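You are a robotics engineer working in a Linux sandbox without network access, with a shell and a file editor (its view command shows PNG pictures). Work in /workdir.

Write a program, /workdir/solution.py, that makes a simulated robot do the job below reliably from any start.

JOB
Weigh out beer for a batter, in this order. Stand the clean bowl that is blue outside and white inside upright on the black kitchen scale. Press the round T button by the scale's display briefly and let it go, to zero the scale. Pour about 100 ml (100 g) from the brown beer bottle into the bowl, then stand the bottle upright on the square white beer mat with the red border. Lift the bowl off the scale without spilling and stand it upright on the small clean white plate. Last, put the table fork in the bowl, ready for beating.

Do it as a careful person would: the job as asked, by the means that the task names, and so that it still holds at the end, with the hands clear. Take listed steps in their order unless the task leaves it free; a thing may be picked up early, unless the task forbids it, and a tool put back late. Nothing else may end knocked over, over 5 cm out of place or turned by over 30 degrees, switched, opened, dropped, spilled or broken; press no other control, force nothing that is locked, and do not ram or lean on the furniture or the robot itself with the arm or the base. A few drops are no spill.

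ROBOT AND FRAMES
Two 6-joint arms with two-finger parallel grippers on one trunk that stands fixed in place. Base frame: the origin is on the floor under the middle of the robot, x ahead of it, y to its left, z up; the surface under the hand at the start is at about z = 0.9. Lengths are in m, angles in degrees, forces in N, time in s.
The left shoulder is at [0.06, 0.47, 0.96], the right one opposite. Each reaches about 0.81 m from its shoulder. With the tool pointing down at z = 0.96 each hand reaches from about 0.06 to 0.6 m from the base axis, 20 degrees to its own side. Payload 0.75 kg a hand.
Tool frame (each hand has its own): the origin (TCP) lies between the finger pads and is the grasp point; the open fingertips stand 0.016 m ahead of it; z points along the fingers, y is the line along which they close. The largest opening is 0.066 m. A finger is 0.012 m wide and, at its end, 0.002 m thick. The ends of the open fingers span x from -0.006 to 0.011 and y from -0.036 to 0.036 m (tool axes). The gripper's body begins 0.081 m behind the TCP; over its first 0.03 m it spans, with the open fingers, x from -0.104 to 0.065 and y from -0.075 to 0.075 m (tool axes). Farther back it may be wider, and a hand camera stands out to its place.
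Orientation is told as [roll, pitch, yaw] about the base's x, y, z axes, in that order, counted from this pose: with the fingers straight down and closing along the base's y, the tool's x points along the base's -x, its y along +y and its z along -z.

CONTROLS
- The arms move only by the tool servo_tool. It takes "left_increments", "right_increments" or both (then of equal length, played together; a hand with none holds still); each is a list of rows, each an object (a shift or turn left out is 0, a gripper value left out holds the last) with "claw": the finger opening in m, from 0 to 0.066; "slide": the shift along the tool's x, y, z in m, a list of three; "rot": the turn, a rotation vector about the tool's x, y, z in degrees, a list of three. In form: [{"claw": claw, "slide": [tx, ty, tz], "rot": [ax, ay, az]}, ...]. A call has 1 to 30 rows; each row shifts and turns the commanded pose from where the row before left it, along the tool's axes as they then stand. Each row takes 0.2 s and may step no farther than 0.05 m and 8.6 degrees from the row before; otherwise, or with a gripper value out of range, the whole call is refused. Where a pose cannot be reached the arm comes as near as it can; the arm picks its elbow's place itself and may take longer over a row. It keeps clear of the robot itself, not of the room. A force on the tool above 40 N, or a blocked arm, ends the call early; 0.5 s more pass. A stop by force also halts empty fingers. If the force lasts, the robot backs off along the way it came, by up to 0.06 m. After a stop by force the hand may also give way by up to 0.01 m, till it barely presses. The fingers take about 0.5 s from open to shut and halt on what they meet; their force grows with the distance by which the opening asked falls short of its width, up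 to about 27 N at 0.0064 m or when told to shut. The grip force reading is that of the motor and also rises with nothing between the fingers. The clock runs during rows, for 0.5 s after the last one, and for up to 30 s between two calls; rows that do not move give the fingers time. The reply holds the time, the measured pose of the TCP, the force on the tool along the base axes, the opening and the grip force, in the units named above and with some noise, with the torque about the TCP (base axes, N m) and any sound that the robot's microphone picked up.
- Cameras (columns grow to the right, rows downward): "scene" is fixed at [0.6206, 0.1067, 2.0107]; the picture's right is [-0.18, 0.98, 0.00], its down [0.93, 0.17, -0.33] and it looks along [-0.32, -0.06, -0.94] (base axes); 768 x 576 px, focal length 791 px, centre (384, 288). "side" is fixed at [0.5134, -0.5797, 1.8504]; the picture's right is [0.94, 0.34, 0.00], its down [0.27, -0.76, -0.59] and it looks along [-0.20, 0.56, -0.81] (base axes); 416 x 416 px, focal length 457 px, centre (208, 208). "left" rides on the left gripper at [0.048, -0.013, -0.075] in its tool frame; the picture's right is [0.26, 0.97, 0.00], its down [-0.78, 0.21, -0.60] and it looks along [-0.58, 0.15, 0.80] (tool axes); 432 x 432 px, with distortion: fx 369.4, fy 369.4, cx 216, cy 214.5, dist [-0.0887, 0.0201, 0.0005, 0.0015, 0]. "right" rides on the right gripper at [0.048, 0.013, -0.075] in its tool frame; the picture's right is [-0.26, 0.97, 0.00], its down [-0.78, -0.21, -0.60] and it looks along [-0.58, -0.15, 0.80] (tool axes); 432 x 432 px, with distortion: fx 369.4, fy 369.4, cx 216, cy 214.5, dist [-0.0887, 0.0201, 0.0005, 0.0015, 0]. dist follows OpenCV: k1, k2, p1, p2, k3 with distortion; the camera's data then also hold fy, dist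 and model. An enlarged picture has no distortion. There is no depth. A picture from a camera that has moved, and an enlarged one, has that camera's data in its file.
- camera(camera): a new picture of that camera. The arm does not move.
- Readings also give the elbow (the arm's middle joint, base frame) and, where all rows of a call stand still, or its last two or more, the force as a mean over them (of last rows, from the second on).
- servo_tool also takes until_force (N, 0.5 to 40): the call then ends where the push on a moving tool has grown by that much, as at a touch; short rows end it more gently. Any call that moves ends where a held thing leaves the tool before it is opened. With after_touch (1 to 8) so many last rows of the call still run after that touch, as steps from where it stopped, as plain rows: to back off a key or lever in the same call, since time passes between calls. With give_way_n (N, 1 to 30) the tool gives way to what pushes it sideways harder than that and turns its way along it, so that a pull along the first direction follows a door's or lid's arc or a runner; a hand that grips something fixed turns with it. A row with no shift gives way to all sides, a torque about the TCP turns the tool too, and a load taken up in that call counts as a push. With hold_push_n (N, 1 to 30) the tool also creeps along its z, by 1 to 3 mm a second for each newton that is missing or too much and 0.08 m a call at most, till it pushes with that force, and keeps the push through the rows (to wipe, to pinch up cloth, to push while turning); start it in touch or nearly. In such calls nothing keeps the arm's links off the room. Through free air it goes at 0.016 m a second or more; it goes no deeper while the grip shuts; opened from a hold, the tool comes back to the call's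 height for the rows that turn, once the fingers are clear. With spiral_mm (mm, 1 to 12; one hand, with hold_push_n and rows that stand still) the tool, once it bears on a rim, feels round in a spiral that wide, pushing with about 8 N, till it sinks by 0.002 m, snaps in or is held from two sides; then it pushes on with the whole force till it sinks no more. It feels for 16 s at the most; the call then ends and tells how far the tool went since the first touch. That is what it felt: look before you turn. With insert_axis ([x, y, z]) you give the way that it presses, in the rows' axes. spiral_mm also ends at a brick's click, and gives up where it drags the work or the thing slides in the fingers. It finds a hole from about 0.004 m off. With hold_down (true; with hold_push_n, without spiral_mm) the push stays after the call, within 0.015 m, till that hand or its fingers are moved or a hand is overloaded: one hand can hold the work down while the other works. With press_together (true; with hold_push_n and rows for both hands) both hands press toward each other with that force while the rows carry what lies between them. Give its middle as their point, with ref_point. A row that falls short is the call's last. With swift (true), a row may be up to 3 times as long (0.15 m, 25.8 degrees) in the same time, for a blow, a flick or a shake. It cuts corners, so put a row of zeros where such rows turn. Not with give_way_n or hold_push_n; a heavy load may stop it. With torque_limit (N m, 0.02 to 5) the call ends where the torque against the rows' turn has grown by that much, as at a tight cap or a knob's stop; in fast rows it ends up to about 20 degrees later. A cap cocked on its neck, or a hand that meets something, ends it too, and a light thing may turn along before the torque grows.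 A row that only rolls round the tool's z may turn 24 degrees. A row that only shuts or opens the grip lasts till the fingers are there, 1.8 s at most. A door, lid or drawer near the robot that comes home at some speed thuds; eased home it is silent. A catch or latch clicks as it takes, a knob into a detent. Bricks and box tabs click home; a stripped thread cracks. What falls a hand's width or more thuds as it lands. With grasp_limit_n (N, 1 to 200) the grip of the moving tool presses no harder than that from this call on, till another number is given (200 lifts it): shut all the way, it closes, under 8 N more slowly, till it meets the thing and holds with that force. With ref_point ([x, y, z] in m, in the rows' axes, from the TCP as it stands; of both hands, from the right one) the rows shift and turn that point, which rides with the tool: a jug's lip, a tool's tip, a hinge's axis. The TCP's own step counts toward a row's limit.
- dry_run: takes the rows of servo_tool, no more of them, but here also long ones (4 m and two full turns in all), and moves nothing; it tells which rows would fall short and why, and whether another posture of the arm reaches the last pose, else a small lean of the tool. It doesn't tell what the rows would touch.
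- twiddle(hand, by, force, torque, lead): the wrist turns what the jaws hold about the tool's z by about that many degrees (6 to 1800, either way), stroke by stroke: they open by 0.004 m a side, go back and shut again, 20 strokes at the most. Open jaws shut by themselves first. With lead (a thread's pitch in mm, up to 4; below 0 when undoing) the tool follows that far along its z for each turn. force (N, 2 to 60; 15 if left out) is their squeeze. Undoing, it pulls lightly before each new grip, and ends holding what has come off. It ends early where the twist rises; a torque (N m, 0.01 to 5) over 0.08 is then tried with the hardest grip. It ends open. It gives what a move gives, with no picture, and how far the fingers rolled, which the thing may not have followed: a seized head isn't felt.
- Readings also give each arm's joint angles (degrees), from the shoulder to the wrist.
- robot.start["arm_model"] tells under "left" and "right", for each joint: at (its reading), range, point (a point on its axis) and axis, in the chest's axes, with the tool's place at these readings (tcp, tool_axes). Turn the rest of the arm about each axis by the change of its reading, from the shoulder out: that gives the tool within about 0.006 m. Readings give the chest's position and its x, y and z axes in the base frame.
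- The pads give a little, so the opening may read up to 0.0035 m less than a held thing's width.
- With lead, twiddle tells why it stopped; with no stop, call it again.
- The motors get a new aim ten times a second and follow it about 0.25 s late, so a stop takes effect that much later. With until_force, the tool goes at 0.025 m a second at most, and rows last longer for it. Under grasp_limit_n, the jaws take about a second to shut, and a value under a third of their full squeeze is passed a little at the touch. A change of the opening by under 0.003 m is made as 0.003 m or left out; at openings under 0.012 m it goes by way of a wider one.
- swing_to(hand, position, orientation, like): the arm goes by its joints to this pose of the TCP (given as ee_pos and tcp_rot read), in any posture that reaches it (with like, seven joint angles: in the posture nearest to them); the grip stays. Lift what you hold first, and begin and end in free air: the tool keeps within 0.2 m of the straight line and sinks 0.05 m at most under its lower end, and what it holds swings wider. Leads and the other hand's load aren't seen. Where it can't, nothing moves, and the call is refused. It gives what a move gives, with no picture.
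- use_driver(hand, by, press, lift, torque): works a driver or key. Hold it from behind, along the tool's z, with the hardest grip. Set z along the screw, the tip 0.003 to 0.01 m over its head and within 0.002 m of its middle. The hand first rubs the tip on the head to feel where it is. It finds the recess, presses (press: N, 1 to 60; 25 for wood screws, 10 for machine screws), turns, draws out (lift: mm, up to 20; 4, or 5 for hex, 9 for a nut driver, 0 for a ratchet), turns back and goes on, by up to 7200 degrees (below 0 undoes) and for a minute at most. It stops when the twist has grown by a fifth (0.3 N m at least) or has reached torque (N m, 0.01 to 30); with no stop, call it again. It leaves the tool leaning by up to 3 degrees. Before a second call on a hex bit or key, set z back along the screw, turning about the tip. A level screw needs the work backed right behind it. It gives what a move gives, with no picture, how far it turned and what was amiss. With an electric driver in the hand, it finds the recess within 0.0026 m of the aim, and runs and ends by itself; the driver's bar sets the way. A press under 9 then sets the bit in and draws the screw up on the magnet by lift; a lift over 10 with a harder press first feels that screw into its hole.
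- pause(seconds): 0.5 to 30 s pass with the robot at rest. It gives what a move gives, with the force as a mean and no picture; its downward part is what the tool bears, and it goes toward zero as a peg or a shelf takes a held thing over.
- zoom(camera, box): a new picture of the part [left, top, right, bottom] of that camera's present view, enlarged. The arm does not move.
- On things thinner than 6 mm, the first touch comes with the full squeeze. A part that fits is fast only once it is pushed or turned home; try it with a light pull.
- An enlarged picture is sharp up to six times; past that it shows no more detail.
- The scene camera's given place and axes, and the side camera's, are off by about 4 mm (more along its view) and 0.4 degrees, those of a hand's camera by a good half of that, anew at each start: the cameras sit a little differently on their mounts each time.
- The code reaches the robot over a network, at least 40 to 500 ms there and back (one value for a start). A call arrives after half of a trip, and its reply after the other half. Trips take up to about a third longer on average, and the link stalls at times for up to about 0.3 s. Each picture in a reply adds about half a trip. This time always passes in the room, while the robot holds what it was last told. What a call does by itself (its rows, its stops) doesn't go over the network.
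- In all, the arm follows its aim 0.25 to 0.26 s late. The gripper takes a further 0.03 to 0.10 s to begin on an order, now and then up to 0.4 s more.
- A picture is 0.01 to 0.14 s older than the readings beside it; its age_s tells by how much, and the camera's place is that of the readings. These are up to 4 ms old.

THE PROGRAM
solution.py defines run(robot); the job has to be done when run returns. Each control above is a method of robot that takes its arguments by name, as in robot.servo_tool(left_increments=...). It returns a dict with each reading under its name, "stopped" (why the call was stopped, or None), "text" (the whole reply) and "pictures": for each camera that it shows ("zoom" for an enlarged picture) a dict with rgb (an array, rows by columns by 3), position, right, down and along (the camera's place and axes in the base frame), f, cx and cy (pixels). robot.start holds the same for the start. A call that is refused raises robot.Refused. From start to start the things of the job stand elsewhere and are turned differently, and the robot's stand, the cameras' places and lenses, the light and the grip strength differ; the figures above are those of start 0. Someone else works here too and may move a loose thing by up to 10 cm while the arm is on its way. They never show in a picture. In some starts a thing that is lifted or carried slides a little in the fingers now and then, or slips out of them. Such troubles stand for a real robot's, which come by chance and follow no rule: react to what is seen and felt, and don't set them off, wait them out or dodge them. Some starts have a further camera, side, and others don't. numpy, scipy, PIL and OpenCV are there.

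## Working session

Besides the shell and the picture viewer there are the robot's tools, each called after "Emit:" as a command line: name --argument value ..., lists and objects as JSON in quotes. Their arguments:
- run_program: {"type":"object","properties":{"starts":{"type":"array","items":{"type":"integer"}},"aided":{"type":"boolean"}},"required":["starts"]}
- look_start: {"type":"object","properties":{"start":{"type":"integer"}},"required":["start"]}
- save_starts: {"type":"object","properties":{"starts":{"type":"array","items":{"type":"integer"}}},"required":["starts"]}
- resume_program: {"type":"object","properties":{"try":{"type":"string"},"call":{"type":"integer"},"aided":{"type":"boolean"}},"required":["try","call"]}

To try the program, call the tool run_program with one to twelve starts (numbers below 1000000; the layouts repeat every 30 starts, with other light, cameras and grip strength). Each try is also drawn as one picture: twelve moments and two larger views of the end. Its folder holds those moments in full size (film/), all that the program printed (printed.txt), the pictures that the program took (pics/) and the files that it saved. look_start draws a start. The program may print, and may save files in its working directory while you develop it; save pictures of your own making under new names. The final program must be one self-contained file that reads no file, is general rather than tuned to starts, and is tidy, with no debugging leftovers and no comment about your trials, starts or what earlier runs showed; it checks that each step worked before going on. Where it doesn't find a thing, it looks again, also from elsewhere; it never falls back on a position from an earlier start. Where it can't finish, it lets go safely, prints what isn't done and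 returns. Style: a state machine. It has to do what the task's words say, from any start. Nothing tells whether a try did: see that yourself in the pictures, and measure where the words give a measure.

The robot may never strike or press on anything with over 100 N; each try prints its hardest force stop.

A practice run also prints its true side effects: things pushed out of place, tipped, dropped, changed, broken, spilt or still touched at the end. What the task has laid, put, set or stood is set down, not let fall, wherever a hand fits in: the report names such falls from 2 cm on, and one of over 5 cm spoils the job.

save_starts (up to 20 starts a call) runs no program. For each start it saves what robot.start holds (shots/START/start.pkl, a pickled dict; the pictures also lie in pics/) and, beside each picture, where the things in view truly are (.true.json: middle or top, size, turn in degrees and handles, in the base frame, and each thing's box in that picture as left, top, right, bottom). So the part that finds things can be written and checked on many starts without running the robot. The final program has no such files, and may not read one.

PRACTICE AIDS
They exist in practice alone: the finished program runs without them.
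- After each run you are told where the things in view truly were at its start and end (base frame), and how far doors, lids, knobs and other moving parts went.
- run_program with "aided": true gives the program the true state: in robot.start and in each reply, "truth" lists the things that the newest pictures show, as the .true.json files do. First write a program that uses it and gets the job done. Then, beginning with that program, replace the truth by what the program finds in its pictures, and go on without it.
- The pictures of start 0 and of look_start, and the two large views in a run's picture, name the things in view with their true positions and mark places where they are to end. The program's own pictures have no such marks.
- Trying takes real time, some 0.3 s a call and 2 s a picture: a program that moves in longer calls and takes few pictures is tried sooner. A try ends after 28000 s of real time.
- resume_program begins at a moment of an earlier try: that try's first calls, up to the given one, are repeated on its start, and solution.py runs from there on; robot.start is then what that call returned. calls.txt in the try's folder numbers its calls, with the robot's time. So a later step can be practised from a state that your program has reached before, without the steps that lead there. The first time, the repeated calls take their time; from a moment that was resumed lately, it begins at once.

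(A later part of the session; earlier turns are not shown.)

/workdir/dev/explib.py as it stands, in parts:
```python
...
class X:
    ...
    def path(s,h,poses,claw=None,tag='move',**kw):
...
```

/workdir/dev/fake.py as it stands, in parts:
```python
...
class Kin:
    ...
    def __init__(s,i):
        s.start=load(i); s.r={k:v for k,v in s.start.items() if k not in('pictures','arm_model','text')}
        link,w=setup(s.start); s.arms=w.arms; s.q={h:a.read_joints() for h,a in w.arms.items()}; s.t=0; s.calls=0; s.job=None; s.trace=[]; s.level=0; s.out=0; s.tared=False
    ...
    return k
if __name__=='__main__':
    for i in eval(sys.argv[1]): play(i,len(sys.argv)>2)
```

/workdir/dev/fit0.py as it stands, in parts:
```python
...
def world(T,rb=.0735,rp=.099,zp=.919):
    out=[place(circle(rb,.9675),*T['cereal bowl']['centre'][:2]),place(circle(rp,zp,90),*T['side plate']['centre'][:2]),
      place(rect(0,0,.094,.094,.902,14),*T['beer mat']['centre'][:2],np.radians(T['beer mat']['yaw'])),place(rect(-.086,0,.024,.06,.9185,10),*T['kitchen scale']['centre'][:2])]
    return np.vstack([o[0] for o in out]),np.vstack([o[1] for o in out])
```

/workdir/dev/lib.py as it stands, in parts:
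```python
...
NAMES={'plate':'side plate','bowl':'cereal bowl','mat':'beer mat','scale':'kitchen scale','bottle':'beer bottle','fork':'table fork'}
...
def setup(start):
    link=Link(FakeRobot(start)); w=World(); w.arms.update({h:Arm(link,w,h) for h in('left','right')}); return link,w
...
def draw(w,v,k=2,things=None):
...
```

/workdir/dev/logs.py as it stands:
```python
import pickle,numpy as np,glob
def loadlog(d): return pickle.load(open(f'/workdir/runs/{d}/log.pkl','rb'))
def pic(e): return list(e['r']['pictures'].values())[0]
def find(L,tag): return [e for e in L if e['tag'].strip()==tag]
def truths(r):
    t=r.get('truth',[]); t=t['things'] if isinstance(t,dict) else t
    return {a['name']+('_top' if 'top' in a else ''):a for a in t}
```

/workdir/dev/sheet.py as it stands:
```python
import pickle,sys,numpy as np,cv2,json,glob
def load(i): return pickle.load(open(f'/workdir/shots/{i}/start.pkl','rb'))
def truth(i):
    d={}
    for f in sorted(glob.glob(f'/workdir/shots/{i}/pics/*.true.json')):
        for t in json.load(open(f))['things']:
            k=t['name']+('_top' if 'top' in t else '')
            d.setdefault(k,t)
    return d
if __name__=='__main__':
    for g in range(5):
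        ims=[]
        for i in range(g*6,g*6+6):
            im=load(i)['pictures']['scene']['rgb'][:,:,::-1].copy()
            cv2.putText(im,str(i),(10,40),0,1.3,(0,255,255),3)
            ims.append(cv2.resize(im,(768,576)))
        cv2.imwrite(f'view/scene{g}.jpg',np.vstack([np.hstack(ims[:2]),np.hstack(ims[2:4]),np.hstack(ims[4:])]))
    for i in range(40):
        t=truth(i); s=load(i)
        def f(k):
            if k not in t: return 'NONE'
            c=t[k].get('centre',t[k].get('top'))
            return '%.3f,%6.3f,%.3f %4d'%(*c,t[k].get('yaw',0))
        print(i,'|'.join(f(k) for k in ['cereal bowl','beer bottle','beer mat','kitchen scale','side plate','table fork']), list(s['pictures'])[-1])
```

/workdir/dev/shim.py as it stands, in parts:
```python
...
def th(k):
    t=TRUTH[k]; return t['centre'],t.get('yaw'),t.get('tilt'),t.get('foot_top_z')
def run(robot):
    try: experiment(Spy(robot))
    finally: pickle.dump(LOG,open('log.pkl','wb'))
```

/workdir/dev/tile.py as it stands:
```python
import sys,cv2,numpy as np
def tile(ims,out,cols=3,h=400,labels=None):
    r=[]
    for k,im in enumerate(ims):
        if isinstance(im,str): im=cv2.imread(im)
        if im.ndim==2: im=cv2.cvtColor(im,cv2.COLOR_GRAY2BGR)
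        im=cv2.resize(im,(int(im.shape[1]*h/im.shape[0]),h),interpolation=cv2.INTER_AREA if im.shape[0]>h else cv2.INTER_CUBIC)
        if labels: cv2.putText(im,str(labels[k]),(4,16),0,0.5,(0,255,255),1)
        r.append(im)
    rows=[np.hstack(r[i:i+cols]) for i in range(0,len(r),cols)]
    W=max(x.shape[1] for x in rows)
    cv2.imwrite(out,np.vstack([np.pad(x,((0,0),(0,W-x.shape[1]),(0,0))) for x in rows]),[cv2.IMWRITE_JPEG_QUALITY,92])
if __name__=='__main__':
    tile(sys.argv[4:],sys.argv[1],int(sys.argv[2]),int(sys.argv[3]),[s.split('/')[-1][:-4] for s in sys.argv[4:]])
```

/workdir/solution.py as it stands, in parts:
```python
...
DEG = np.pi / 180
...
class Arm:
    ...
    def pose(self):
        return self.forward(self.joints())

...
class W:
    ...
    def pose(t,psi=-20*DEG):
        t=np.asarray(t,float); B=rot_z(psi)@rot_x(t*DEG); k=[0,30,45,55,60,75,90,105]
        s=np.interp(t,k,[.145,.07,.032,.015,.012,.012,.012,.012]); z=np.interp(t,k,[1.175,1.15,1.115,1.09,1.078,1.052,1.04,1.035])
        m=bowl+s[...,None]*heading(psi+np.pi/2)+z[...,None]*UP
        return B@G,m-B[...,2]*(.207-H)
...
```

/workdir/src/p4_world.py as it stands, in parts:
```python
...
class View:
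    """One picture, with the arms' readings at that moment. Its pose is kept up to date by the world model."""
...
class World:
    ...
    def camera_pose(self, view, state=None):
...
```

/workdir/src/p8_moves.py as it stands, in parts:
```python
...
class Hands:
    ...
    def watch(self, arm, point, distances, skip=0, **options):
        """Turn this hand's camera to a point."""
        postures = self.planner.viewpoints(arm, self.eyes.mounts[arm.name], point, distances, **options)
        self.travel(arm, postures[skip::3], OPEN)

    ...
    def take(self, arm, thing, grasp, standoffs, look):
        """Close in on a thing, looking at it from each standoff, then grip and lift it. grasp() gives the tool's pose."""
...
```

```bash
cd /workdir && cat > dev/e_job.py <<'E'
JOB=[None]
def EXTRA():
    j=JOB[0]
    if j is None: return None
    w=j.world
    return dict(things={t.name:(*w.pose(t),t.holder and t.holder.name) for t in w.things},mean=w.mean.copy(),cov=w.cov.astype(np.float32),blocks=dict(w.blocks),
        grips={t.name:t.grip_pose for t in w.things if t.holder},aim={h:a.aim.copy() for h,a in w.arms.items()},trim={h:a.trim.copy() for h,a in w.arms.items()},
        stack=[f.f_code.co_name for f in frames()],grams=j.grams,tilt=j.tilt)
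def frames():
    f=sys._getframe(); out=[]
    while f: out.append(f); f=f.f_back
    return [f for f in out[::-1] if f.f_code.co_filename==out[0].f_code.co_filename][2:-4]
def experiment(robot):
    job=Job(robot); JOB[0]=job
    ns=job.next_state
    def nxt():
        s=ns(); TAG[0]=s.__name__ if s else ''; return s
    job.next_state=nxt
    PATCH(job)
    job.run()
def PATCH(job): pass
E
cat > dev/e_truefork.py <<'E'
def PATCH(job):
    def put():
        c,yaw,_,_=th('table fork'); job.world.put(job.fork,[c[0],c[1],.9],yaw*DEG,.001); return True
    def find():
        for cam in job.eyes.fixed:
            job.eyes.take(cam)
            job.eyes.take(cam,np.array([.35,-.3,.9]),.27)
            job.eyes.take(cam,np.array(th('table fork')[0]),.14)
        put()
    job.find_fork=find
    job.eyes.spots_fork=lambda cam,fork: job.eyes.take(cam) and put()
    ins=job.inspect
    def inspect():
        job.eyes.take('right'); job.hands.watch(job.world.arms['right'],job.rim(),(.28,.33)); job.eyes.take('right'); ins()
        for cam in job.eyes.fixed: job.eyes.take(cam,job.rim(),.14)
    job.inspect=inspect
E
cat > dev/build.sh <<'E'
#!/bin/bash
cd /workdir; cat src/p*.py > solution.py
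if [ $# -gt 0 ]; then cat dev/shim.py dev/e_job.py >> solution.py; for f in "$@"; do [ "$f" != log ] && cat dev/$f >> solution.py; done; fi
python3 -m py_compile solution.py && rm -rf __pycache__; wc -l solution.py
E
chmod +x dev/build.sh; dev/build.sh e_truefork.py
```

```text
1814 solution.py
```

Emit:
run_program --starts '[0,2,5]' --aided true

```text
start 0: the program ran to its end; ended at 356 s after 247 calls; force stops 0; side effects: none; picture: runs/008_start0/film.png
truly, at the start (base frame, m): cereal bowl middle [0.336, 0.206, 0.934], turned -51.0 degrees; kitchen scale pan top [0.428, -0.04, 0.918], turned -90.0 degrees; kitchen scale tare button middle [0.324, -0.095, 0.919], slid to -0.0 (shut 0.0, open 0.002); beer bottle middle [0.522, 0.165, 1.004], turned -103.0 degrees; beer mat middle [0.339, 0.39, 0.901], turned 51.0 degrees; side plate top [0.42, -0.24, 0.906], turned -90.0 degrees; table fork middle [0.261, -0.242, 0.907], turned -93.0 degrees; dish brush middle [0.371, -0.705, 0.916], turned 0.0 degrees; side plate middle [0.42, -0.24, 0.91], turned -90.0 degrees; kitchen scale middle [0.41, -0.04, 0.909], turned -90.0 degrees; relief valve middle [0.628, -0.513, 0.96], slid to -0.0 (shut 0.0, open 0.008); sprayer plunger middle [0.615, -0.529, 0.928], slid to 0.0 (shut 0.0, open 0.085); sprayer pump head middle [0.639, -0.422, 0.945], turned -5.0 degrees; funnel middle [0.605, -0.665, 0.962], turned -90.0 degrees; thumb lever middle [0.661, -0.53, 0.912], turned to -0.0 degrees (shut 0.0, open 14.0)
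truly, at the end (base frame, m): cereal bowl middle [0.423, -0.245, 0.94], turned -106.0 degrees; kitchen scale pan top [0.428, -0.04, 0.918], turned -90.0 degrees; kitchen scale tare button middle [0.324, -0.095, 0.919], slid to -0.0 (shut 0.0, open 0.002); beer bottle middle [0.335, 0.39, 1.005], turned -74.0 degrees; beer mat middle [0.339, 0.39, 0.901], turned 52.0 degrees; side plate top [0.42, -0.24, 0.906], turned -90.0 degrees; table fork middle [0.452, -0.2, 0.964], turned -121.0 degrees; sink plug middle [0.365, 0.68, 0.913], turned -90.0 degrees; spoon middle [0.375, 0.85, 0.909], turned -78.0 degrees; dish brush middle [0.371, -0.705, 0.916], turned 0.0 degrees
truly, parts that move: kitchen scale tare button slides from 0 (shut) to 2 (open) mm: -0 at the start, -0 to -0 on the way, -0 at the end; relief valve slides from 0 (shut) to 8 (open) mm: -0 at the start, -0 to -0 on the way, -0 at the end; sprayer plunger slides from 0 (shut) to 85 (open) mm: 0 at the start, 0 to 0 on the way, 0 at the end; thumb lever turns from 0 (shut) to 14 (open) degrees: -0 at the start, -0 to -0 on the way, -0 at the end; soap pump slides from 0 (shut) to 11 (open) mm: -0 at the start, -0 to -0 on the way, -0 at the end

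start 2: the program ran to its end; ended at 486 s after 385 calls; force stops 0; side effects: none; picture: runs/008_start2/film.png
truly, at the start (base frame, m): cereal bowl middle [0.322, 0.146, 0.934], turned 9.0 degrees; kitchen scale pan top [0.428, -0.09, 0.918], turned -90.0 degrees; kitchen scale tare button middle [0.324, -0.145, 0.919], slid to -0.0 (shut 0.0, open 0.002); beer bottle middle [0.529, 0.074, 1.004], turned -172.0 degrees; beer mat middle [0.315, 0.349, 0.901], turned -128.0 degrees; side plate top [0.42, -0.29, 0.906], turned -90.0 degrees; table fork middle [0.28, -0.269, 0.907], turned -90.0 degrees; side plate middle [0.42, -0.29, 0.91], turned -90.0 degrees; kitchen scale middle [0.41, -0.09, 0.909], turned -90.0 degrees; dish brush middle [0.371, -0.755, 0.916], turned 0.0 degrees; relief valve middle [0.628, -0.563, 0.96], slid to -0.0 (shut 0.0, open 0.008); sprayer plunger middle [0.615, -0.579, 0.928], slid to 0.0 (shut 0.0, open 0.085); sprayer pump head middle [0.639, -0.472, 0.945], turned -5.0 degrees; funnel middle [0.605, -0.715, 0.962], turned -90.0 degrees
truly, at the end (base frame, m): cereal bowl middle [0.421, -0.297, 0.94], turned -42.0 degrees; kitchen scale pan top [0.428, -0.09, 0.918], turned -90.0 degrees; kitchen scale tare button middle [0.324, -0.145, 0.919], slid to -0.0 (shut 0.0, open 0.002); beer bottle middle [0.315, 0.35, 1.005], turned -139.0 degrees; beer mat middle [0.315, 0.349, 0.901], turned -128.0 degrees; side plate top [0.42, -0.29, 0.906], turned -90.0 degrees; table fork middle [0.446, -0.252, 0.964], turned -120.0 degrees; sink plug middle [0.365, 0.63, 0.913], turned -90.0 degrees; dish brush middle [0.371, -0.755, 0.916], turned 0.0 degrees
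truly, parts that move: kitchen scale tare button slides from 0 (shut) to 2 (open) mm: -0 at the start, -0 to -0 on the way, -0 at the end; relief valve slides from 0 (shut) to 8 (open) mm: -0 at the start, -0 to -0 on the way, -0 at the end; sprayer plunger slides from 0 (shut) to 85 (open) mm: 0 at the start, 0 to 0 on the way, 0 at the end; soap pump slides from 0 (shut) to 11 (open) mm: -0 at the start, -0 to -0 on the way, -0 at the end; thumb lever turns from 0 (shut) to 14 (open) degrees: -0 at the start, -0 to -0 on the way, -0 at the end; dishwasher program dial turns from 0 (shut) to 240 (open) degrees: 0 at the start, 0 to 0 on the way, 0 at the end; dishwasher door turns from 0 (shut) to 88 (open) degrees: -0 at the start, -0 to -0 on the way, -0 at the end

start 5: the program ran to its end; ended at 361 s after 233 calls; force stops 0; side effects: none; picture: runs/008_start5/film.png
truly, at the start (base frame, m): cereal bowl middle [0.392, 0.164, 0.934], turned 178.0 degrees; kitchen scale pan top [0.428, -0.04, 0.918], turned -90.0 degrees; kitchen scale tare button middle [0.324, -0.095, 0.919], slid to -0.0 (shut 0.0, open 0.002); beer bottle middle [0.528, 0.179, 1.004], turned 21.0 degrees; beer mat middle [0.282, 0.311, 0.901], turned 126.0 degrees; side plate top [0.42, -0.24, 0.906], turned -90.0 degrees; table fork middle [0.246, -0.233, 0.907], turned -91.0 degrees; dish brush middle [0.371, -0.705, 0.916], turned 0.0 degrees; side plate middle [0.42, -0.24, 0.91], turned -90.0 degrees; kitchen scale middle [0.41, -0.04, 0.909], turned -90.0 degrees; relief valve middle [0.628, -0.513, 0.96], slid to -0.0 (shut 0.0, open 0.008); sprayer plunger middle [0.615, -0.529, 0.928], slid to 0.0 (shut 0.0, open 0.085); sprayer pump head middle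 [0.639, -0.422, 0.945], turned -5.0 degrees; funnel middle [0.605, -0.665, 0.962], turned -90.0 degrees; patterned tumbler middle [0.652, 0.109, 0.946], turned -78.0 degrees; thumb lever middle [0.661, -0.53, 0.912], turned to -0.0 degrees (shut 0.0, open 14.0)
truly, at the end (base frame, m): cereal bowl middle [0.421, -0.243, 0.94], turned 127.0 degrees; kitchen scale pan top [0.428, -0.04, 0.918], turned -90.0 degrees; kitchen scale tare button middle [0.324, -0.095, 0.919], slid to -0.0 (shut 0.0, open 0.002); beer bottle middle [0.273, 0.304, 1.005], turned 39.0 degrees; beer mat middle [0.282, 0.311, 0.901], turned 126.0 degrees; side plate top [0.42, -0.24, 0.906], turned -90.0 degrees; table fork middle [0.445, -0.2, 0.964], turned -119.0 degrees; sink plug middle [0.365, 0.68, 0.913], turned -90.0 degrees; spoon middle [0.375, 0.85, 0.909], turned -78.0 degrees; dish brush middle [0.371, -0.705, 0.916], turned 0.0 degrees
truly, parts that move: kitchen scale tare button slides from 0 (shut) to 2 (open) mm: -0 at the start, -0 to -0 on the way, -0 at the end; relief valve slides from 0 (shut) to 8 (open) mm: -0 at the start, -0 to -0 on the way, -0 at the end; sprayer plunger slides from 0 (shut) to 85 (open) mm: 0 at the start, 0 to 0 on the way, 0 at the end; thumb lever turns from 0 (shut) to 14 (open) degrees: -0 at the start, -0 to -0 on the way, -0 at the end; dishwasher program dial turns from 0 (shut) to 240 (open) degrees: 0 at the start, 0 to 0 on the way, 0 at the end; soap pump slides from 0 (shut) to 11 (open) mm: -0 at the start, -0 to -0 on the way, -0 at the end
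```

```bash
cd /workdir; for s in 0 2 5; do echo "== $s"; cat runs/008_start$s/out.txt; tail -3 runs/008_start$s/printed.txt | cut -c1-400; done
```

```text
== 0
   0.0 s  survey
   4.9 s  calibrate
  53.3 s  bowl to scale
 107.2 s  zero scale
 132.2 s  pour
 209.1 s  bottle to mat
 252.2 s  bowl to plate
 302.5 s  fork to bowl
 347.8 s  inspect
Done: 99 g of beer, bottle on the mat, bowl on the plate, fork in the bowl.
== 2
   0.0 s  survey
   5.1 s  calibrate
  51.5 s  bowl to scale
 115.3 s  zero scale
 151.9 s  pour
 186.6 s  trouble: the bottle is no longer in the hand
 205.8 s  pour
 280.5 s  trouble: the display cannot be read
 290.3 s  pour
 349.5 s  bottle to mat
 383.6 s  bowl to plate
 431.3 s  fork to bowl
 478.0 s  inspect
Done: 100 g of beer, bottle on the mat, bowl on the plate, fork in the bowl.
== 5
   0.0 s  survey
   5.1 s  calibrate
  53.0 s  bowl to scale
 107.7 s  zero scale
 135.5 s  pour
 225.2 s  bottle to mat
 262.7 s  bowl to plate
 308.4 s  fork to bowl
 350.9 s  inspect
Done: 98 g of beer, bottle on the mat, bowl on the plate, fork in the bowl.
```

View /workdir/runs/008_start0/film.png

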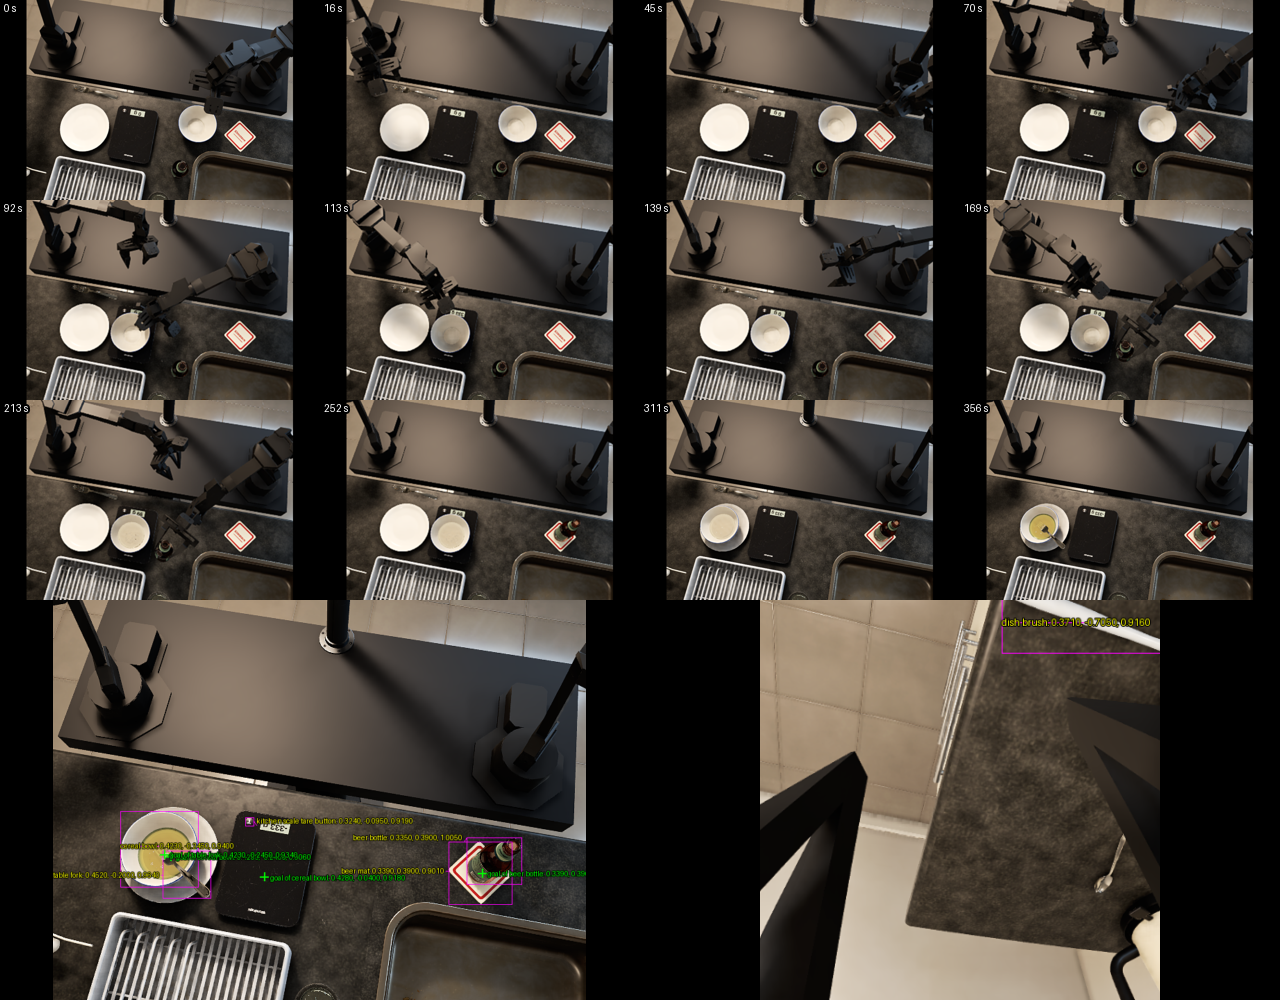

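```bash
cd /workdir; for s in 0 2 5; do ls -l --time-style=full-iso runs/008_start$s | awk '{print $5,$7,$9}' | tr '\n' ';'; echo; ls runs/008_start$s/pics | grep -c png; done; df -h . | tail -1; python3 - <<'E'
import sys; sys.path.insert(0,'dev')
from logs import *
from collections import Counter
for s in (0,2,5):
    L=loadlog(f'008_start{s}')
    print(Counter((e['tag'].split()[0] in('camera','zoom'),e['tag'].split()[-1]) for e in L))
L=loadlog('008_start2')
for i,e in enumerate(L):
    t=e['state']['time_s']
    if 170<t<230: 
        T=truths(e['r']); b=T.get('beer bottle')
        print(i,t,e['tag'],'/'.join(e['extra']['stack'][-3:]),e['state']['left_width'],e['state']['left_gripper_force'],e['r'].get('heard',''),e['r'].get('stopped') or '',b and (b['centre'],b['tilt']))
E
```

```text
  ;5004 00:00:00.000000000 calls.txt;4096 00:36:52.745029512 film;1392784 00:00:00.000000000 film.png;84064437 00:36:02.321027102 log.pkl;262 00:36:02.249027098 out.txt;12288 00:36:02.245455457 pics;0 00:01:40.517118397 printed.txt;88612 00:01:39.872574137 solution.py;2973350 00:01:41.001078128 start.pkl;
96
  ;7826 00:00:00.000000000 calls.txt;4096 00:50:10.053067629 film;1507692 00:00:00.000000000 film.png;137500668 00:49:09.273064723 log.pkl;394 00:49:09.173064718 out.txt;12288 00:49:09.167278411 pics;0 00:01:36.892657786 printed.txt;88612 00:01:36.261257776 solution.py;2973149 00:01:37.568928394 start.pkl;
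156
  ;4688 00:00:00.000000000 calls.txt;4096 00:38:11.345033270 film;1548574 00:00:00.000000000 film.png;82274422 00:37:20.821030855 log.pkl;262 00:37:20.765030852 out.txt;12288 00:37:20.760697954 pics;0 00:01:40.479439571 printed.txt;88612 00:01:39.775070002 solution.py;2973485 00:01:41.001078128 start.pkl;
95
/dev/vda        252G  2.3G   79G   3% /
Counter({(False, 'pour'): 50, (True, 'pour'): 41, (False, 'bowl_to_scale'): 23, (False, 'fork_to_bowl'): 23, (False, 'bowl_to_plate'): 21, (False, 'bottle_to_mat'): 14, (False, 'zero_scale'): 11, (True, 'fork_to_bowl'): 10, (False, 'calibrate'): 9, (True, 'inspect'): 8, (True, 'survey'): 6, (True, 'calibrate'): 6, (True, 'bowl_to_scale'): 6, (True, 'bottle_to_mat'): 6, (True, 'bowl_to_plate'): 6, (True, 'zero_scale'): 3, (False, 'survey'): 2, (False, 'inspect'): 2, (False, 'start'): 1})
Counter({(False, 'pour'): 121, (True, 'pour'): 101, (False, 'bowl_to_scale'): 28, (False, 'fork_to_bowl'): 24, (False, 'bowl_to_plate'): 22, (False, 'zero_scale'): 14, (False, 'bottle_to_mat'): 12, (True, 'fork_to_bowl'): 10, (False, 'calibrate'): 8, (True, 'inspect'): 8, (True, 'survey'): 6, (True, 'calibrate'): 6, (True, 'bowl_to_scale'): 6, (True, 'bottle_to_mat'): 6, (True, 'bowl_to_plate'): 6, (True, 'zero_scale'): 3, (False, 'survey'): 2, (False, 'inspect'): 2, (False, 'start'): 1})
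Counter({(False, 'pour'): 48, (True, 'pour'): 40, (False, 'bowl_to_scale'): 23, (False, 'bowl_to_plate'): 19, (False, 'fork_to_bowl'): 16, (False, 'bottle_to_mat'): 13, (False, 'zero_scale'): 11, (True, 'fork_to_bowl'): 10, (False, 'calibrate'): 8, (True, 'inspect'): 8, (True, 'survey'): 6, (True, 'calibrate'): 6, (True, 'bowl_to_scale'): 6, (True, 'bottle_to_mat'): 6, (True, 'bowl_to_plate'): 6, (True, 'zero_scale'): 3, (False, 'survey'): 2, (False, 'inspect'): 2, (False, 'start'): 1})
82 170.4 servo_tool pour follow/command/call 0.0659 0.1   ([0.529, 0.074, 1.004], 0)
83 170.4 camera left pour spots/take/call 0.0659 0.1   ([0.529, 0.074, 1.004], 0)
84 171.8 servo_tool pour follow/command/call 0.0659 0.1   ([0.529, 0.074, 1.004], 0)
85 172.8 servo_tool pour follow/command/call 0.0659 0.1   ([0.529, 0.074, 1.004], 0)
86 173.7 servo_tool pour follow/command/call 0.0659 0.1   ([0.529, 0.074, 1.004], 0)
87 174.7 servo_tool pour follow/command/call 0.0659 0.1   ([0.529, 0.074, 1.004], 0)
88 174.7 camera left pour spots/take/call 0.0659 0.1   ([0.529, 0.074, 1.004], 0)
89 175.8 servo_tool pour follow/command/call 0.0659 0.1   ([0.529, 0.074, 1.004], 0)
90 176.8 servo_tool pour follow/command/call 0.0659 0.0   ([0.529, 0.074, 1.004], 0)
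91 177.8 servo_tool pour follow/command/call 0.0659 0.1   ([0.529, 0.074, 1.004], 0)
92 177.8 camera left pour spots/take/call 0.0659 0.1   ([0.529, 0.074, 1.004], 0)
93 179.3 servo_tool pour follow/command/call 0.0659 0.0   ([0.529, 0.074, 1.004], 0)
94 180.3 servo_tool pour follow/command/call 0.0659 0.1   ([0.529, 0.074, 1.004], 0)
95 181.8 servo_tool pour grip/command/call 0.0563 32.6   ([0.529, 0.074, 1.004], 0)
96 183.3 servo_tool pour follow/command/call 0.0563 32.9   ([0.531, 0.072, 1.014], 2)
97 185.6 servo_tool pour follow/command/call 0.0403 30.0   ([0.534, 0.073, 1.004], 1)
98 186.6 servo_tool pour follow/command/call 0.0399 28.7   ([0.534, 0.073, 1.004], 2)
99 187.8 servo_tool pour grip/command/call 0.0659 0.0   ([0.536, 0.07, 1.004], 0)
100 189.6 servo_tool pour follow/command/call 0.0659 0.0   ([0.536, 0.07, 1.004], 0)
101 190.5 servo_tool pour grip/command/call 0.0659 0.1   ([0.536, 0.07, 1.004], 0)
102 190.5 zoom scene pour spots/take/call 0.0659 0.1   ([0.536, 0.07, 1.004], 0)
103 190.5 zoom scene pour spots/take/call 0.0659 0.1   ([0.536, 0.07, 1.004], 0)
104 190.5 zoom scene pour spots/take/call 0.0659 0.1   ([0.536, 0.07, 1.004], 0)
105 190.5 zoom scene pour spots/take/call 0.0659 0.1   ([0.536, 0.07, 1.004], 0)
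106 190.5 zoom scene pour spots/take/call 0.0659 0.1   ([0.536, 0.07, 1.004], 0)
107 196.4 servo_tool pour follow/command/call 0.0659 0.1   ([0.536, 0.07, 1.004], 0)
108 199.5 swing_to pour travel/swing/call 0.0659 0.1   ([0.536, 0.07, 1.004], 0)
109 205.8 servo_tool pour follow/command/call 0.0659 0.0   ([0.536, 0.07, 1.004], 0)
110 205.8 zoom scene pour spots/take/call 0.0659 0.0   ([0.536, 0.07, 1.004], 0)
111 205.8 zoom scene pour spots/take/call 0.0659 0.0   ([0.536, 0.07, 1.004], 0)
112 205.8 zoom scene pour spots/take/call 0.0659 0.0   ([0.536, 0.07, 1.004], 0)
113 205.8 zoom scene pour spots/take/call 0.0659 0.0   ([0.536, 0.07, 1.004], 0)
114 205.8 zoom scene pour spots/take/call 0.0659 0.0   ([0.536, 0.07, 1.004], 0)
115 205.8 zoom scene pour spots/take/call 0.0659 0.0   ([0.536, 0.07, 1.004], 0)
116 205.8 zoom scene pour spots/take/call 0.0659 0.0   ([0.536, 0.07, 1.004], 0)
117 214.2 servo_tool pour follow/command/call 0.0659 0.1   ([0.536, 0.07, 1.004], 0)
118 217.3 swing_to pour travel/swing/call 0.0659 0.1   ([0.536, 0.07, 1.004], 0)
119 222.1 servo_tool pour follow/command/call 0.0659 0.0   ([0.536, 0.07, 1.004], 0)
120 222.9 servo_tool pour follow/command/call 0.0659 0.2   ([0.536, 0.07, 1.004], 0)
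121 223.9 servo_tool pour follow/command/call 0.0659 0.0   ([0.536, 0.07, 1.004], 0)
122 224.9 servo_tool pour follow/command/call 0.0659 0.0   ([0.536, 0.07, 1.004], 0)
123 225.8 servo_tool pour follow/command/call 0.0659 0.1   ([0.536, 0.07, 1.004], 0)
124 225.8 camera left pour spots/take/call 0.0659 0.1   ([0.536, 0.07, 1.004], 0)
125 227.2 servo_tool pour follow/command/call 0.0659 0.2   ([0.536, 0.07, 1.004], 0)
126 228.2 servo_tool pour follow/command/call 0.0659 0.1   ([0.536, 0.07, 1.004], 0)
127 228.2 camera left pour spots/take/call 0.0659 0.1   ([0.536, 0.07, 1.004], 0)
128 229.3 servo_tool pour follow/command/call 0.0659 0.0   ([0.536, 0.07, 1.004], 0)
```

View /workdir/runs/008_start2/film.png

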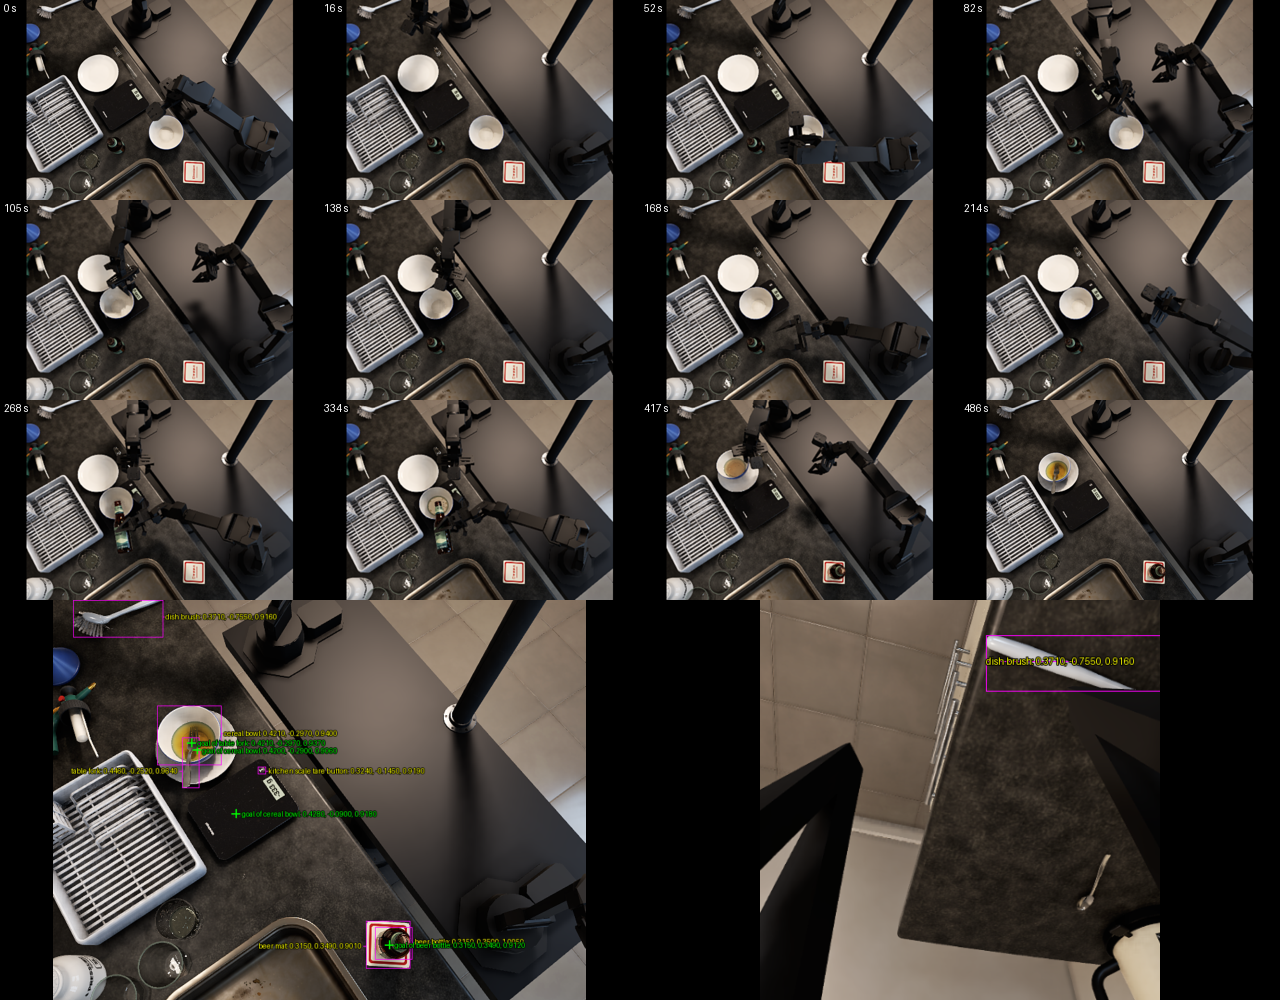

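```bash
cd /workdir; cat > dev/cmp.py <<'E'
from lib import *
def cmp(run,pat='',every=False):
    L=loadlog(run); link,w=setup(L[0]['r']); last=None
    H={'plate':.01,'bowl':.034,'mat':.001,'scale':.009,'bottle':.1035,'fork':.007}
    for i,e in enumerate(L[:-1]):
        if not e['extra'] or not any(p in e['tag'] for p in pat.split('|')): continue
        T=truths(e['r']); x=L[i+1]['extra'] if e['r'].get('pictures') else e['extra']; out=[]
        if not e['r'].get('pictures') and not every: continue
        for n,(R,p,h) in x['things'].items():
            if NAMES[n] in T and (n in SHOW):
                if h: R,p,h=e['extra']['things'].get(n,(R,p,h))
                a=T[NAMES[n]]; d=(p+R[:,2]*H[n]-a['centre'])*1000
                out.append(f"{n}{'*' if h else ''} {d.round().astype(int)} t{a['tilt']}/{np.degrees(np.arccos(R[2,2])):.0f}")
        print(i,e['state']['time_s'],e['tag'],'/'.join(e['extra']['stack'][1:-1])[-40:],'|',' '.join(out).replace('[ ','[').replace('  ',' '))
if __name__=='__main__':
    SHOW=sys.argv[3].split(',') if len(sys.argv)>3 else list(NAMES)
    cmp(sys.argv[1],sys.argv[2] if len(sys.argv)>2 else '',len(sys.argv)>4)
E
export OMP_NUM_THREADS=1; python3 dev/cmp.py 008_start2 'survey|calib|bowl_to_s|zero' | cut -c1-200;  python3 dev/cmp.py 008_start2 'pour' bottle,bowl| grep -v grams | cut -c1-200
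```

```text
3 5.1 camera scene survey survey/take | 
4 5.1 zoom scene survey survey/scan/take | 
5 5.1 zoom scene survey survey/scan/take | mat [5 0 0] t0/0
6 5.1 zoom scene survey survey/scan/take | mat [5 0 0] t0/0 bowl [3 0 0] t0/0
7 5.1 zoom scene survey survey/scan/take | mat [5 0 0] t0/0 bowl [3 0 0] t0/0 bottle [2 -3 0] t0/0
8 5.1 zoom scene survey survey/scan/take | mat [5 0 0] t0/0 bowl [3 0 0] t0/0 bottle [2 -3 -1] t0/0
10 16.2 camera right calibrate calibrate/take | plate [-3 -1 0] t0/0 scale [0 0 0] t0/0 mat [4 0 0] t0/0 bowl [2 1 0] t0/0 bottle [0 -3 -1] t0/0
12 19.5 camera right calibrate calibrate/take | plate [-1 0 0] t0/0 scale [1 0 0] t0/0 mat [4 0 0] t0/0 bowl [2 1 0] t0/0 bottle [1 -3 -1] t0/0
14 26.1 camera right calibrate calibrate/take | plate [0 0 0] t0/0 scale [1 0 0] t0/0 mat [4 0 0] t0/0 bowl [2 0 0] t0/0 bottle [1 -3 -1] t0/0
18 40.5 camera left calibrate calibrate/take | scale [1 0 0] t0/0 mat [4 0 0] t0/0 bowl [2 1 0] t0/0 bottle [1 -2 -1] t0/0
20 44.8 camera left calibrate calibrate/take | mat [4 0 0] t0/0 bowl [2 0 0] t0/0 bottle [1 -3 -1] t0/0
22 51.5 camera left calibrate calibrate/take | scale [0 0 0] t0/0 mat [2 0 0] t0/0 bowl [1 1 0] t0/0 bottle [0 -1 -1] t0/0
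23 51.5 zoom side bowl_to_scale owl/require/confirm/<genexpr>/spots/take | scale [0 1 0] t0/0 mat [2 0 0] t0/0 bowl [1 0 0] t0/0 bottle [0 -1 -1] t0/0
24 51.5 zoom scene bowl_to_scale owl/require/confirm/<genexpr>/spots/take | scale [0 0 0] t0/0 mat [2 0 0] t0/0 bowl [1 1 0] t0/0 bottle [0 -1 -1] t0/0
35 83.2 camera right bowl_to_scale cale/carry_bowl/take/<lambda>/spots/take | plate [-1 1 0] t0/0 scale [0 1 0] t0/0 mat [2 1 0] t0/0 bowl [2 2 0] t0/0 bottle [0 -1 -1] t0/0
47 100.1 zoom scene bowl_to_scale _bowl/stand/confirm/<genexpr>/spots/take | plate [-1 1 0] t0/0 scale [0 1 0] t0/0 mat [2 1 0] t0/0 bowl* [1 -4 -1] t3/0 bottle [0 -1 -1] t0/0
55 115.3 zoom scene bowl_to_scale owl/require/confirm/<genexpr>/spots/take | scale [0 1 0] t0/0 mat [2 1 0] t0/0 bowl [-1 1 0] t0/0 bottle [0 -1 -1] t0/0
56 115.3 zoom scene bowl_to_scale owl/require/confirm/<genexpr>/spots/take | scale [0 1 0] t0/0 mat [2 1 0] t0/0 bowl [-1 1 0] t0/0 bottle [0 -1 -1] t0/0
60 130.3 zoom right zero_scale zero_scale/read_scale/grams/take | plate [0 1 0] t0/0 scale [0 1 0] t0/0 mat [2 1 0] t0/0 bowl [0 1 0] t0/0 bottle [0 -1 -1] t0/0
64 134.5 zoom scene zero_scale ale/require/confirm/<genexpr>/spots/take | plate [0 1 0] t0/0 scale [0 1 0] t0/0 mat [2 1 0] t0/0 bowl [0 1 0] t0/0 bottle [0 -1 -1] t0/0
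72 145.7 zoom right zero_scale zero_scale/read_scale/grams/take | plate [0 1 0] t0/0 scale [1 1 0] t0/0 mat [2 1 0] t0/0 bowl [0 1 0] t0/0 bottle [1 -1 -1] t0/0
74 151.9 zoom scene pour our/require/confirm/<genexpr>/spots/take | bowl [0 1 0] t0/0 bottle [1 -1 -1] t0/0
75 151.9 zoom scene pour tle/require/confirm/<genexpr>/spots/take | bowl [0 1 0] t0/0 bottle [0 -1 -1] t0/0
83 170.4 camera left pour our/take_bottle/take/<lambda>/spots/take | bowl [0 1 0] t0/0 bottle [0 -1 -1] t0/0
88 174.7 camera left pour our/take_bottle/take/<lambda>/spots/take | bowl [0 1 0] t0/0 bottle [0 -2 -1] t0/0
92 177.8 camera left pour our/take_bottle/take/<lambda>/spots/take | bowl [0 1 0] t0/0 bottle [-1 -1 -1] t0/0
102 190.5 zoom scene pour mpt/recover/confirm/<genexpr>/spots/take | bowl [0 1 0] t0/0 bottle [-7 3 0] t0/0
103 190.5 zoom scene pour mpt/recover/confirm/<genexpr>/spots/take | bowl [-1 1 0] t0/0 bottle [0 0 0] t0/0
104 190.5 zoom scene pour mpt/recover/confirm/<genexpr>/spots/take | bowl [0 1 0] t0/0 bottle [0 0 0] t0/0
105 190.5 zoom scene pour mpt/recover/confirm/<genexpr>/spots/take | bowl [-1 1 0] t0/0 bottle [0 -1 -1] t0/0
106 190.5 zoom scene pour mpt/recover/confirm/<genexpr>/spots/take | bowl [-1 1 0] t0/0 bottle [0 -1 -1] t0/0
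110 205.8 zoom scene pour mpt/recover/confirm/<genexpr>/spots/take | bowl [0 1 0] t0/0 bottle [0 -1 -1] t0/0
111 205.8 zoom scene pour mpt/recover/confirm/<genexpr>/spots/take | bowl [0 1 0] t0/0 bottle [0 -1 -1] t0/0
112 205.8 zoom scene pour mpt/recover/confirm/<genexpr>/spots/take | bowl [0 1 0] t0/0 bottle [0 -1 -1] t0/0
113 205.8 zoom scene pour mpt/recover/confirm/<genexpr>/spots/take | bowl [-1 1 0] t0/0 bottle [0 -1 -1] t0/0
114 205.8 zoom scene pour mpt/recover/confirm/<genexpr>/spots/take | bowl [-1 1 0] t0/0 bottle [0 -1 -1] t0/0
115 205.8 zoom scene pour our/require/confirm/<genexpr>/spots/take | bowl [-1 1 0] t0/0 bottle [0 -1 -1] t0/0
116 205.8 zoom scene pour tle/require/confirm/<genexpr>/spots/take | bowl [-1 1 0] t0/0 bottle [0 -1 -1] t0/0
124 225.8 camera left pour our/take_bottle/take/<lambda>/spots/take | bowl [-1 1 0] t0/0 bottle [-1 -2 0] t0/0
127 228.2 camera left pour our/take_bottle/take/<lambda>/spots/take | bowl [-1 1 0] t0/0 bottle [-1 -2 0] t0/0
132 232.2 camera left pour our/take_bottle/take/<lambda>/spots/take | bowl [-1 1 0] t0/0 bottle [-1 -1 0] t0/0
139 240.5 camera left pour pour/measure_bottle/take | bowl [-1 1 0] t0/0 bottle* [4 -4 4] t3/0
143 249.1 zoom scene pour our/require/confirm/<genexpr>/spots/take | bowl [0 1 0] t0/0 bottle* [7 -3 4] t6/1
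144 249.1 camera left pour pour/measure_bottle/take | bowl [0 1 0] t0/0 bottle* [7 -3 4] t6/1
196 283.3 zoom scene pour mpt/recover/confirm/<genexpr>/spots/take | bowl [0 1 0] t0/0 bottle* [4 -4 8] t4/1
197 283.3 zoom scene pour mpt/recover/confirm/<genexpr>/spots/take | bowl [0 1 0] t0/0 bottle* [4 -4 8] t4/1
198 283.3 zoom scene pour mpt/recover/confirm/<genexpr>/spots/take | bowl [0 1 0] t0/0 bottle* [4 -5 8] t4/1
199 283.3 zoom scene pour mpt/recover/confirm/<genexpr>/spots/take | bowl [0 1 0] t0/0 bottle* [4 -5 8] t4/1
201 290.3 zoom scene pour mpt/recover/confirm/<genexpr>/spots/take | bowl [0 1 1] t0/0 bottle* [5 -4 8] t5/1
202 290.3 zoom scene pour mpt/recover/confirm/<genexpr>/spots/take | bowl [0 1 1] t0/0 bottle* [5 -4 8] t5/1
203 290.3 zoom scene pour mpt/recover/confirm/<genexpr>/spots/take | bowl [0 1 1] t0/0 bottle* [5 -4 8] t5/1
204 290.3 zoom scene pour mpt/recover/confirm/<genexpr>/spots/take | bowl [0 1 1] t0/0 bottle* [5 -4 8] t5/1
205 290.3 camera left pour pour/measure_bottle/take | bowl [0 1 1] t0/0 bottle* [5 -4 7] t5/1
209 300.2 zoom scene pour our/require/confirm/<genexpr>/spots/take | bowl [0 1 1] t0/0 bottle* [4 -6 8] t5/1
210 300.2 camera left pour pour/measure_bottle/take | bowl [0 1 1] t0/0 bottle* [4 -6 8] t5/1
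```

```bash
cd /workdir; export OMP_NUM_THREADS=1; cat > dev/show.py <<'E'
"""show.py RUN i,j,k cols height : pictures of these log entries with the outlines as estimated after them"""
from lib import *
CL=dict(plate=Plate,bowl=Bowl,mat=Mat,scale=Scale,bottle=Bottle,fork=Fork)
def restore(L,i,after=True):
    link,w=setup(L[0]['r']); x=L[i+after]['extra']; link.readings={**link.readings,**L[i]['state']}
    w.mean,w.cov,w.blocks=x['mean'].copy(),x['cov'].astype(float),dict(x['blocks'])
    for n,(R,p,h) in x['things'].items():
        t=CL[n](); w.things.append(t)
        if h: t.holder=w.arms[h]; t.grip_pose=x['grips'][n]
    for h,a in w.arms.items(): a.aim,a.trim=x['aim'][h],x['trim'][h]
    return link,w
def thing(w,n): return next(t for t in w.things if t.name==n)
if __name__=='__main__':
    L=loadlog(sys.argv[1]); ims=[]; idx=eval('list('+sys.argv[2]+')') if ',' in sys.argv[2] or 'range' in sys.argv[2] else [int(sys.argv[2])]
    idx=[i for i in idx if L[i]['r'].get('pictures')]
    for i in idx:
        link,w=restore(L,i); v=View(L[i]['kw']['camera'],pic(L[i]),w.arms); v.pose=w.camera_pose(v)
        ims.append(draw(w,v,2,[t for t in w.things if t.has_edges]) if len(sys.argv)<6 else pic(L[i])['rgb'][:,:,::-1].copy())
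    tile(ims,'view/a.jpg',int(sys.argv[3]),int(sys.argv[4]),[f"{i} {L[i]['tag']}" for i in idx])
E
python3 dev/show.py 008_start2 '[83,88,92,124,127]+list(range(128,140))' 4 450
```

```text
(no output)
```

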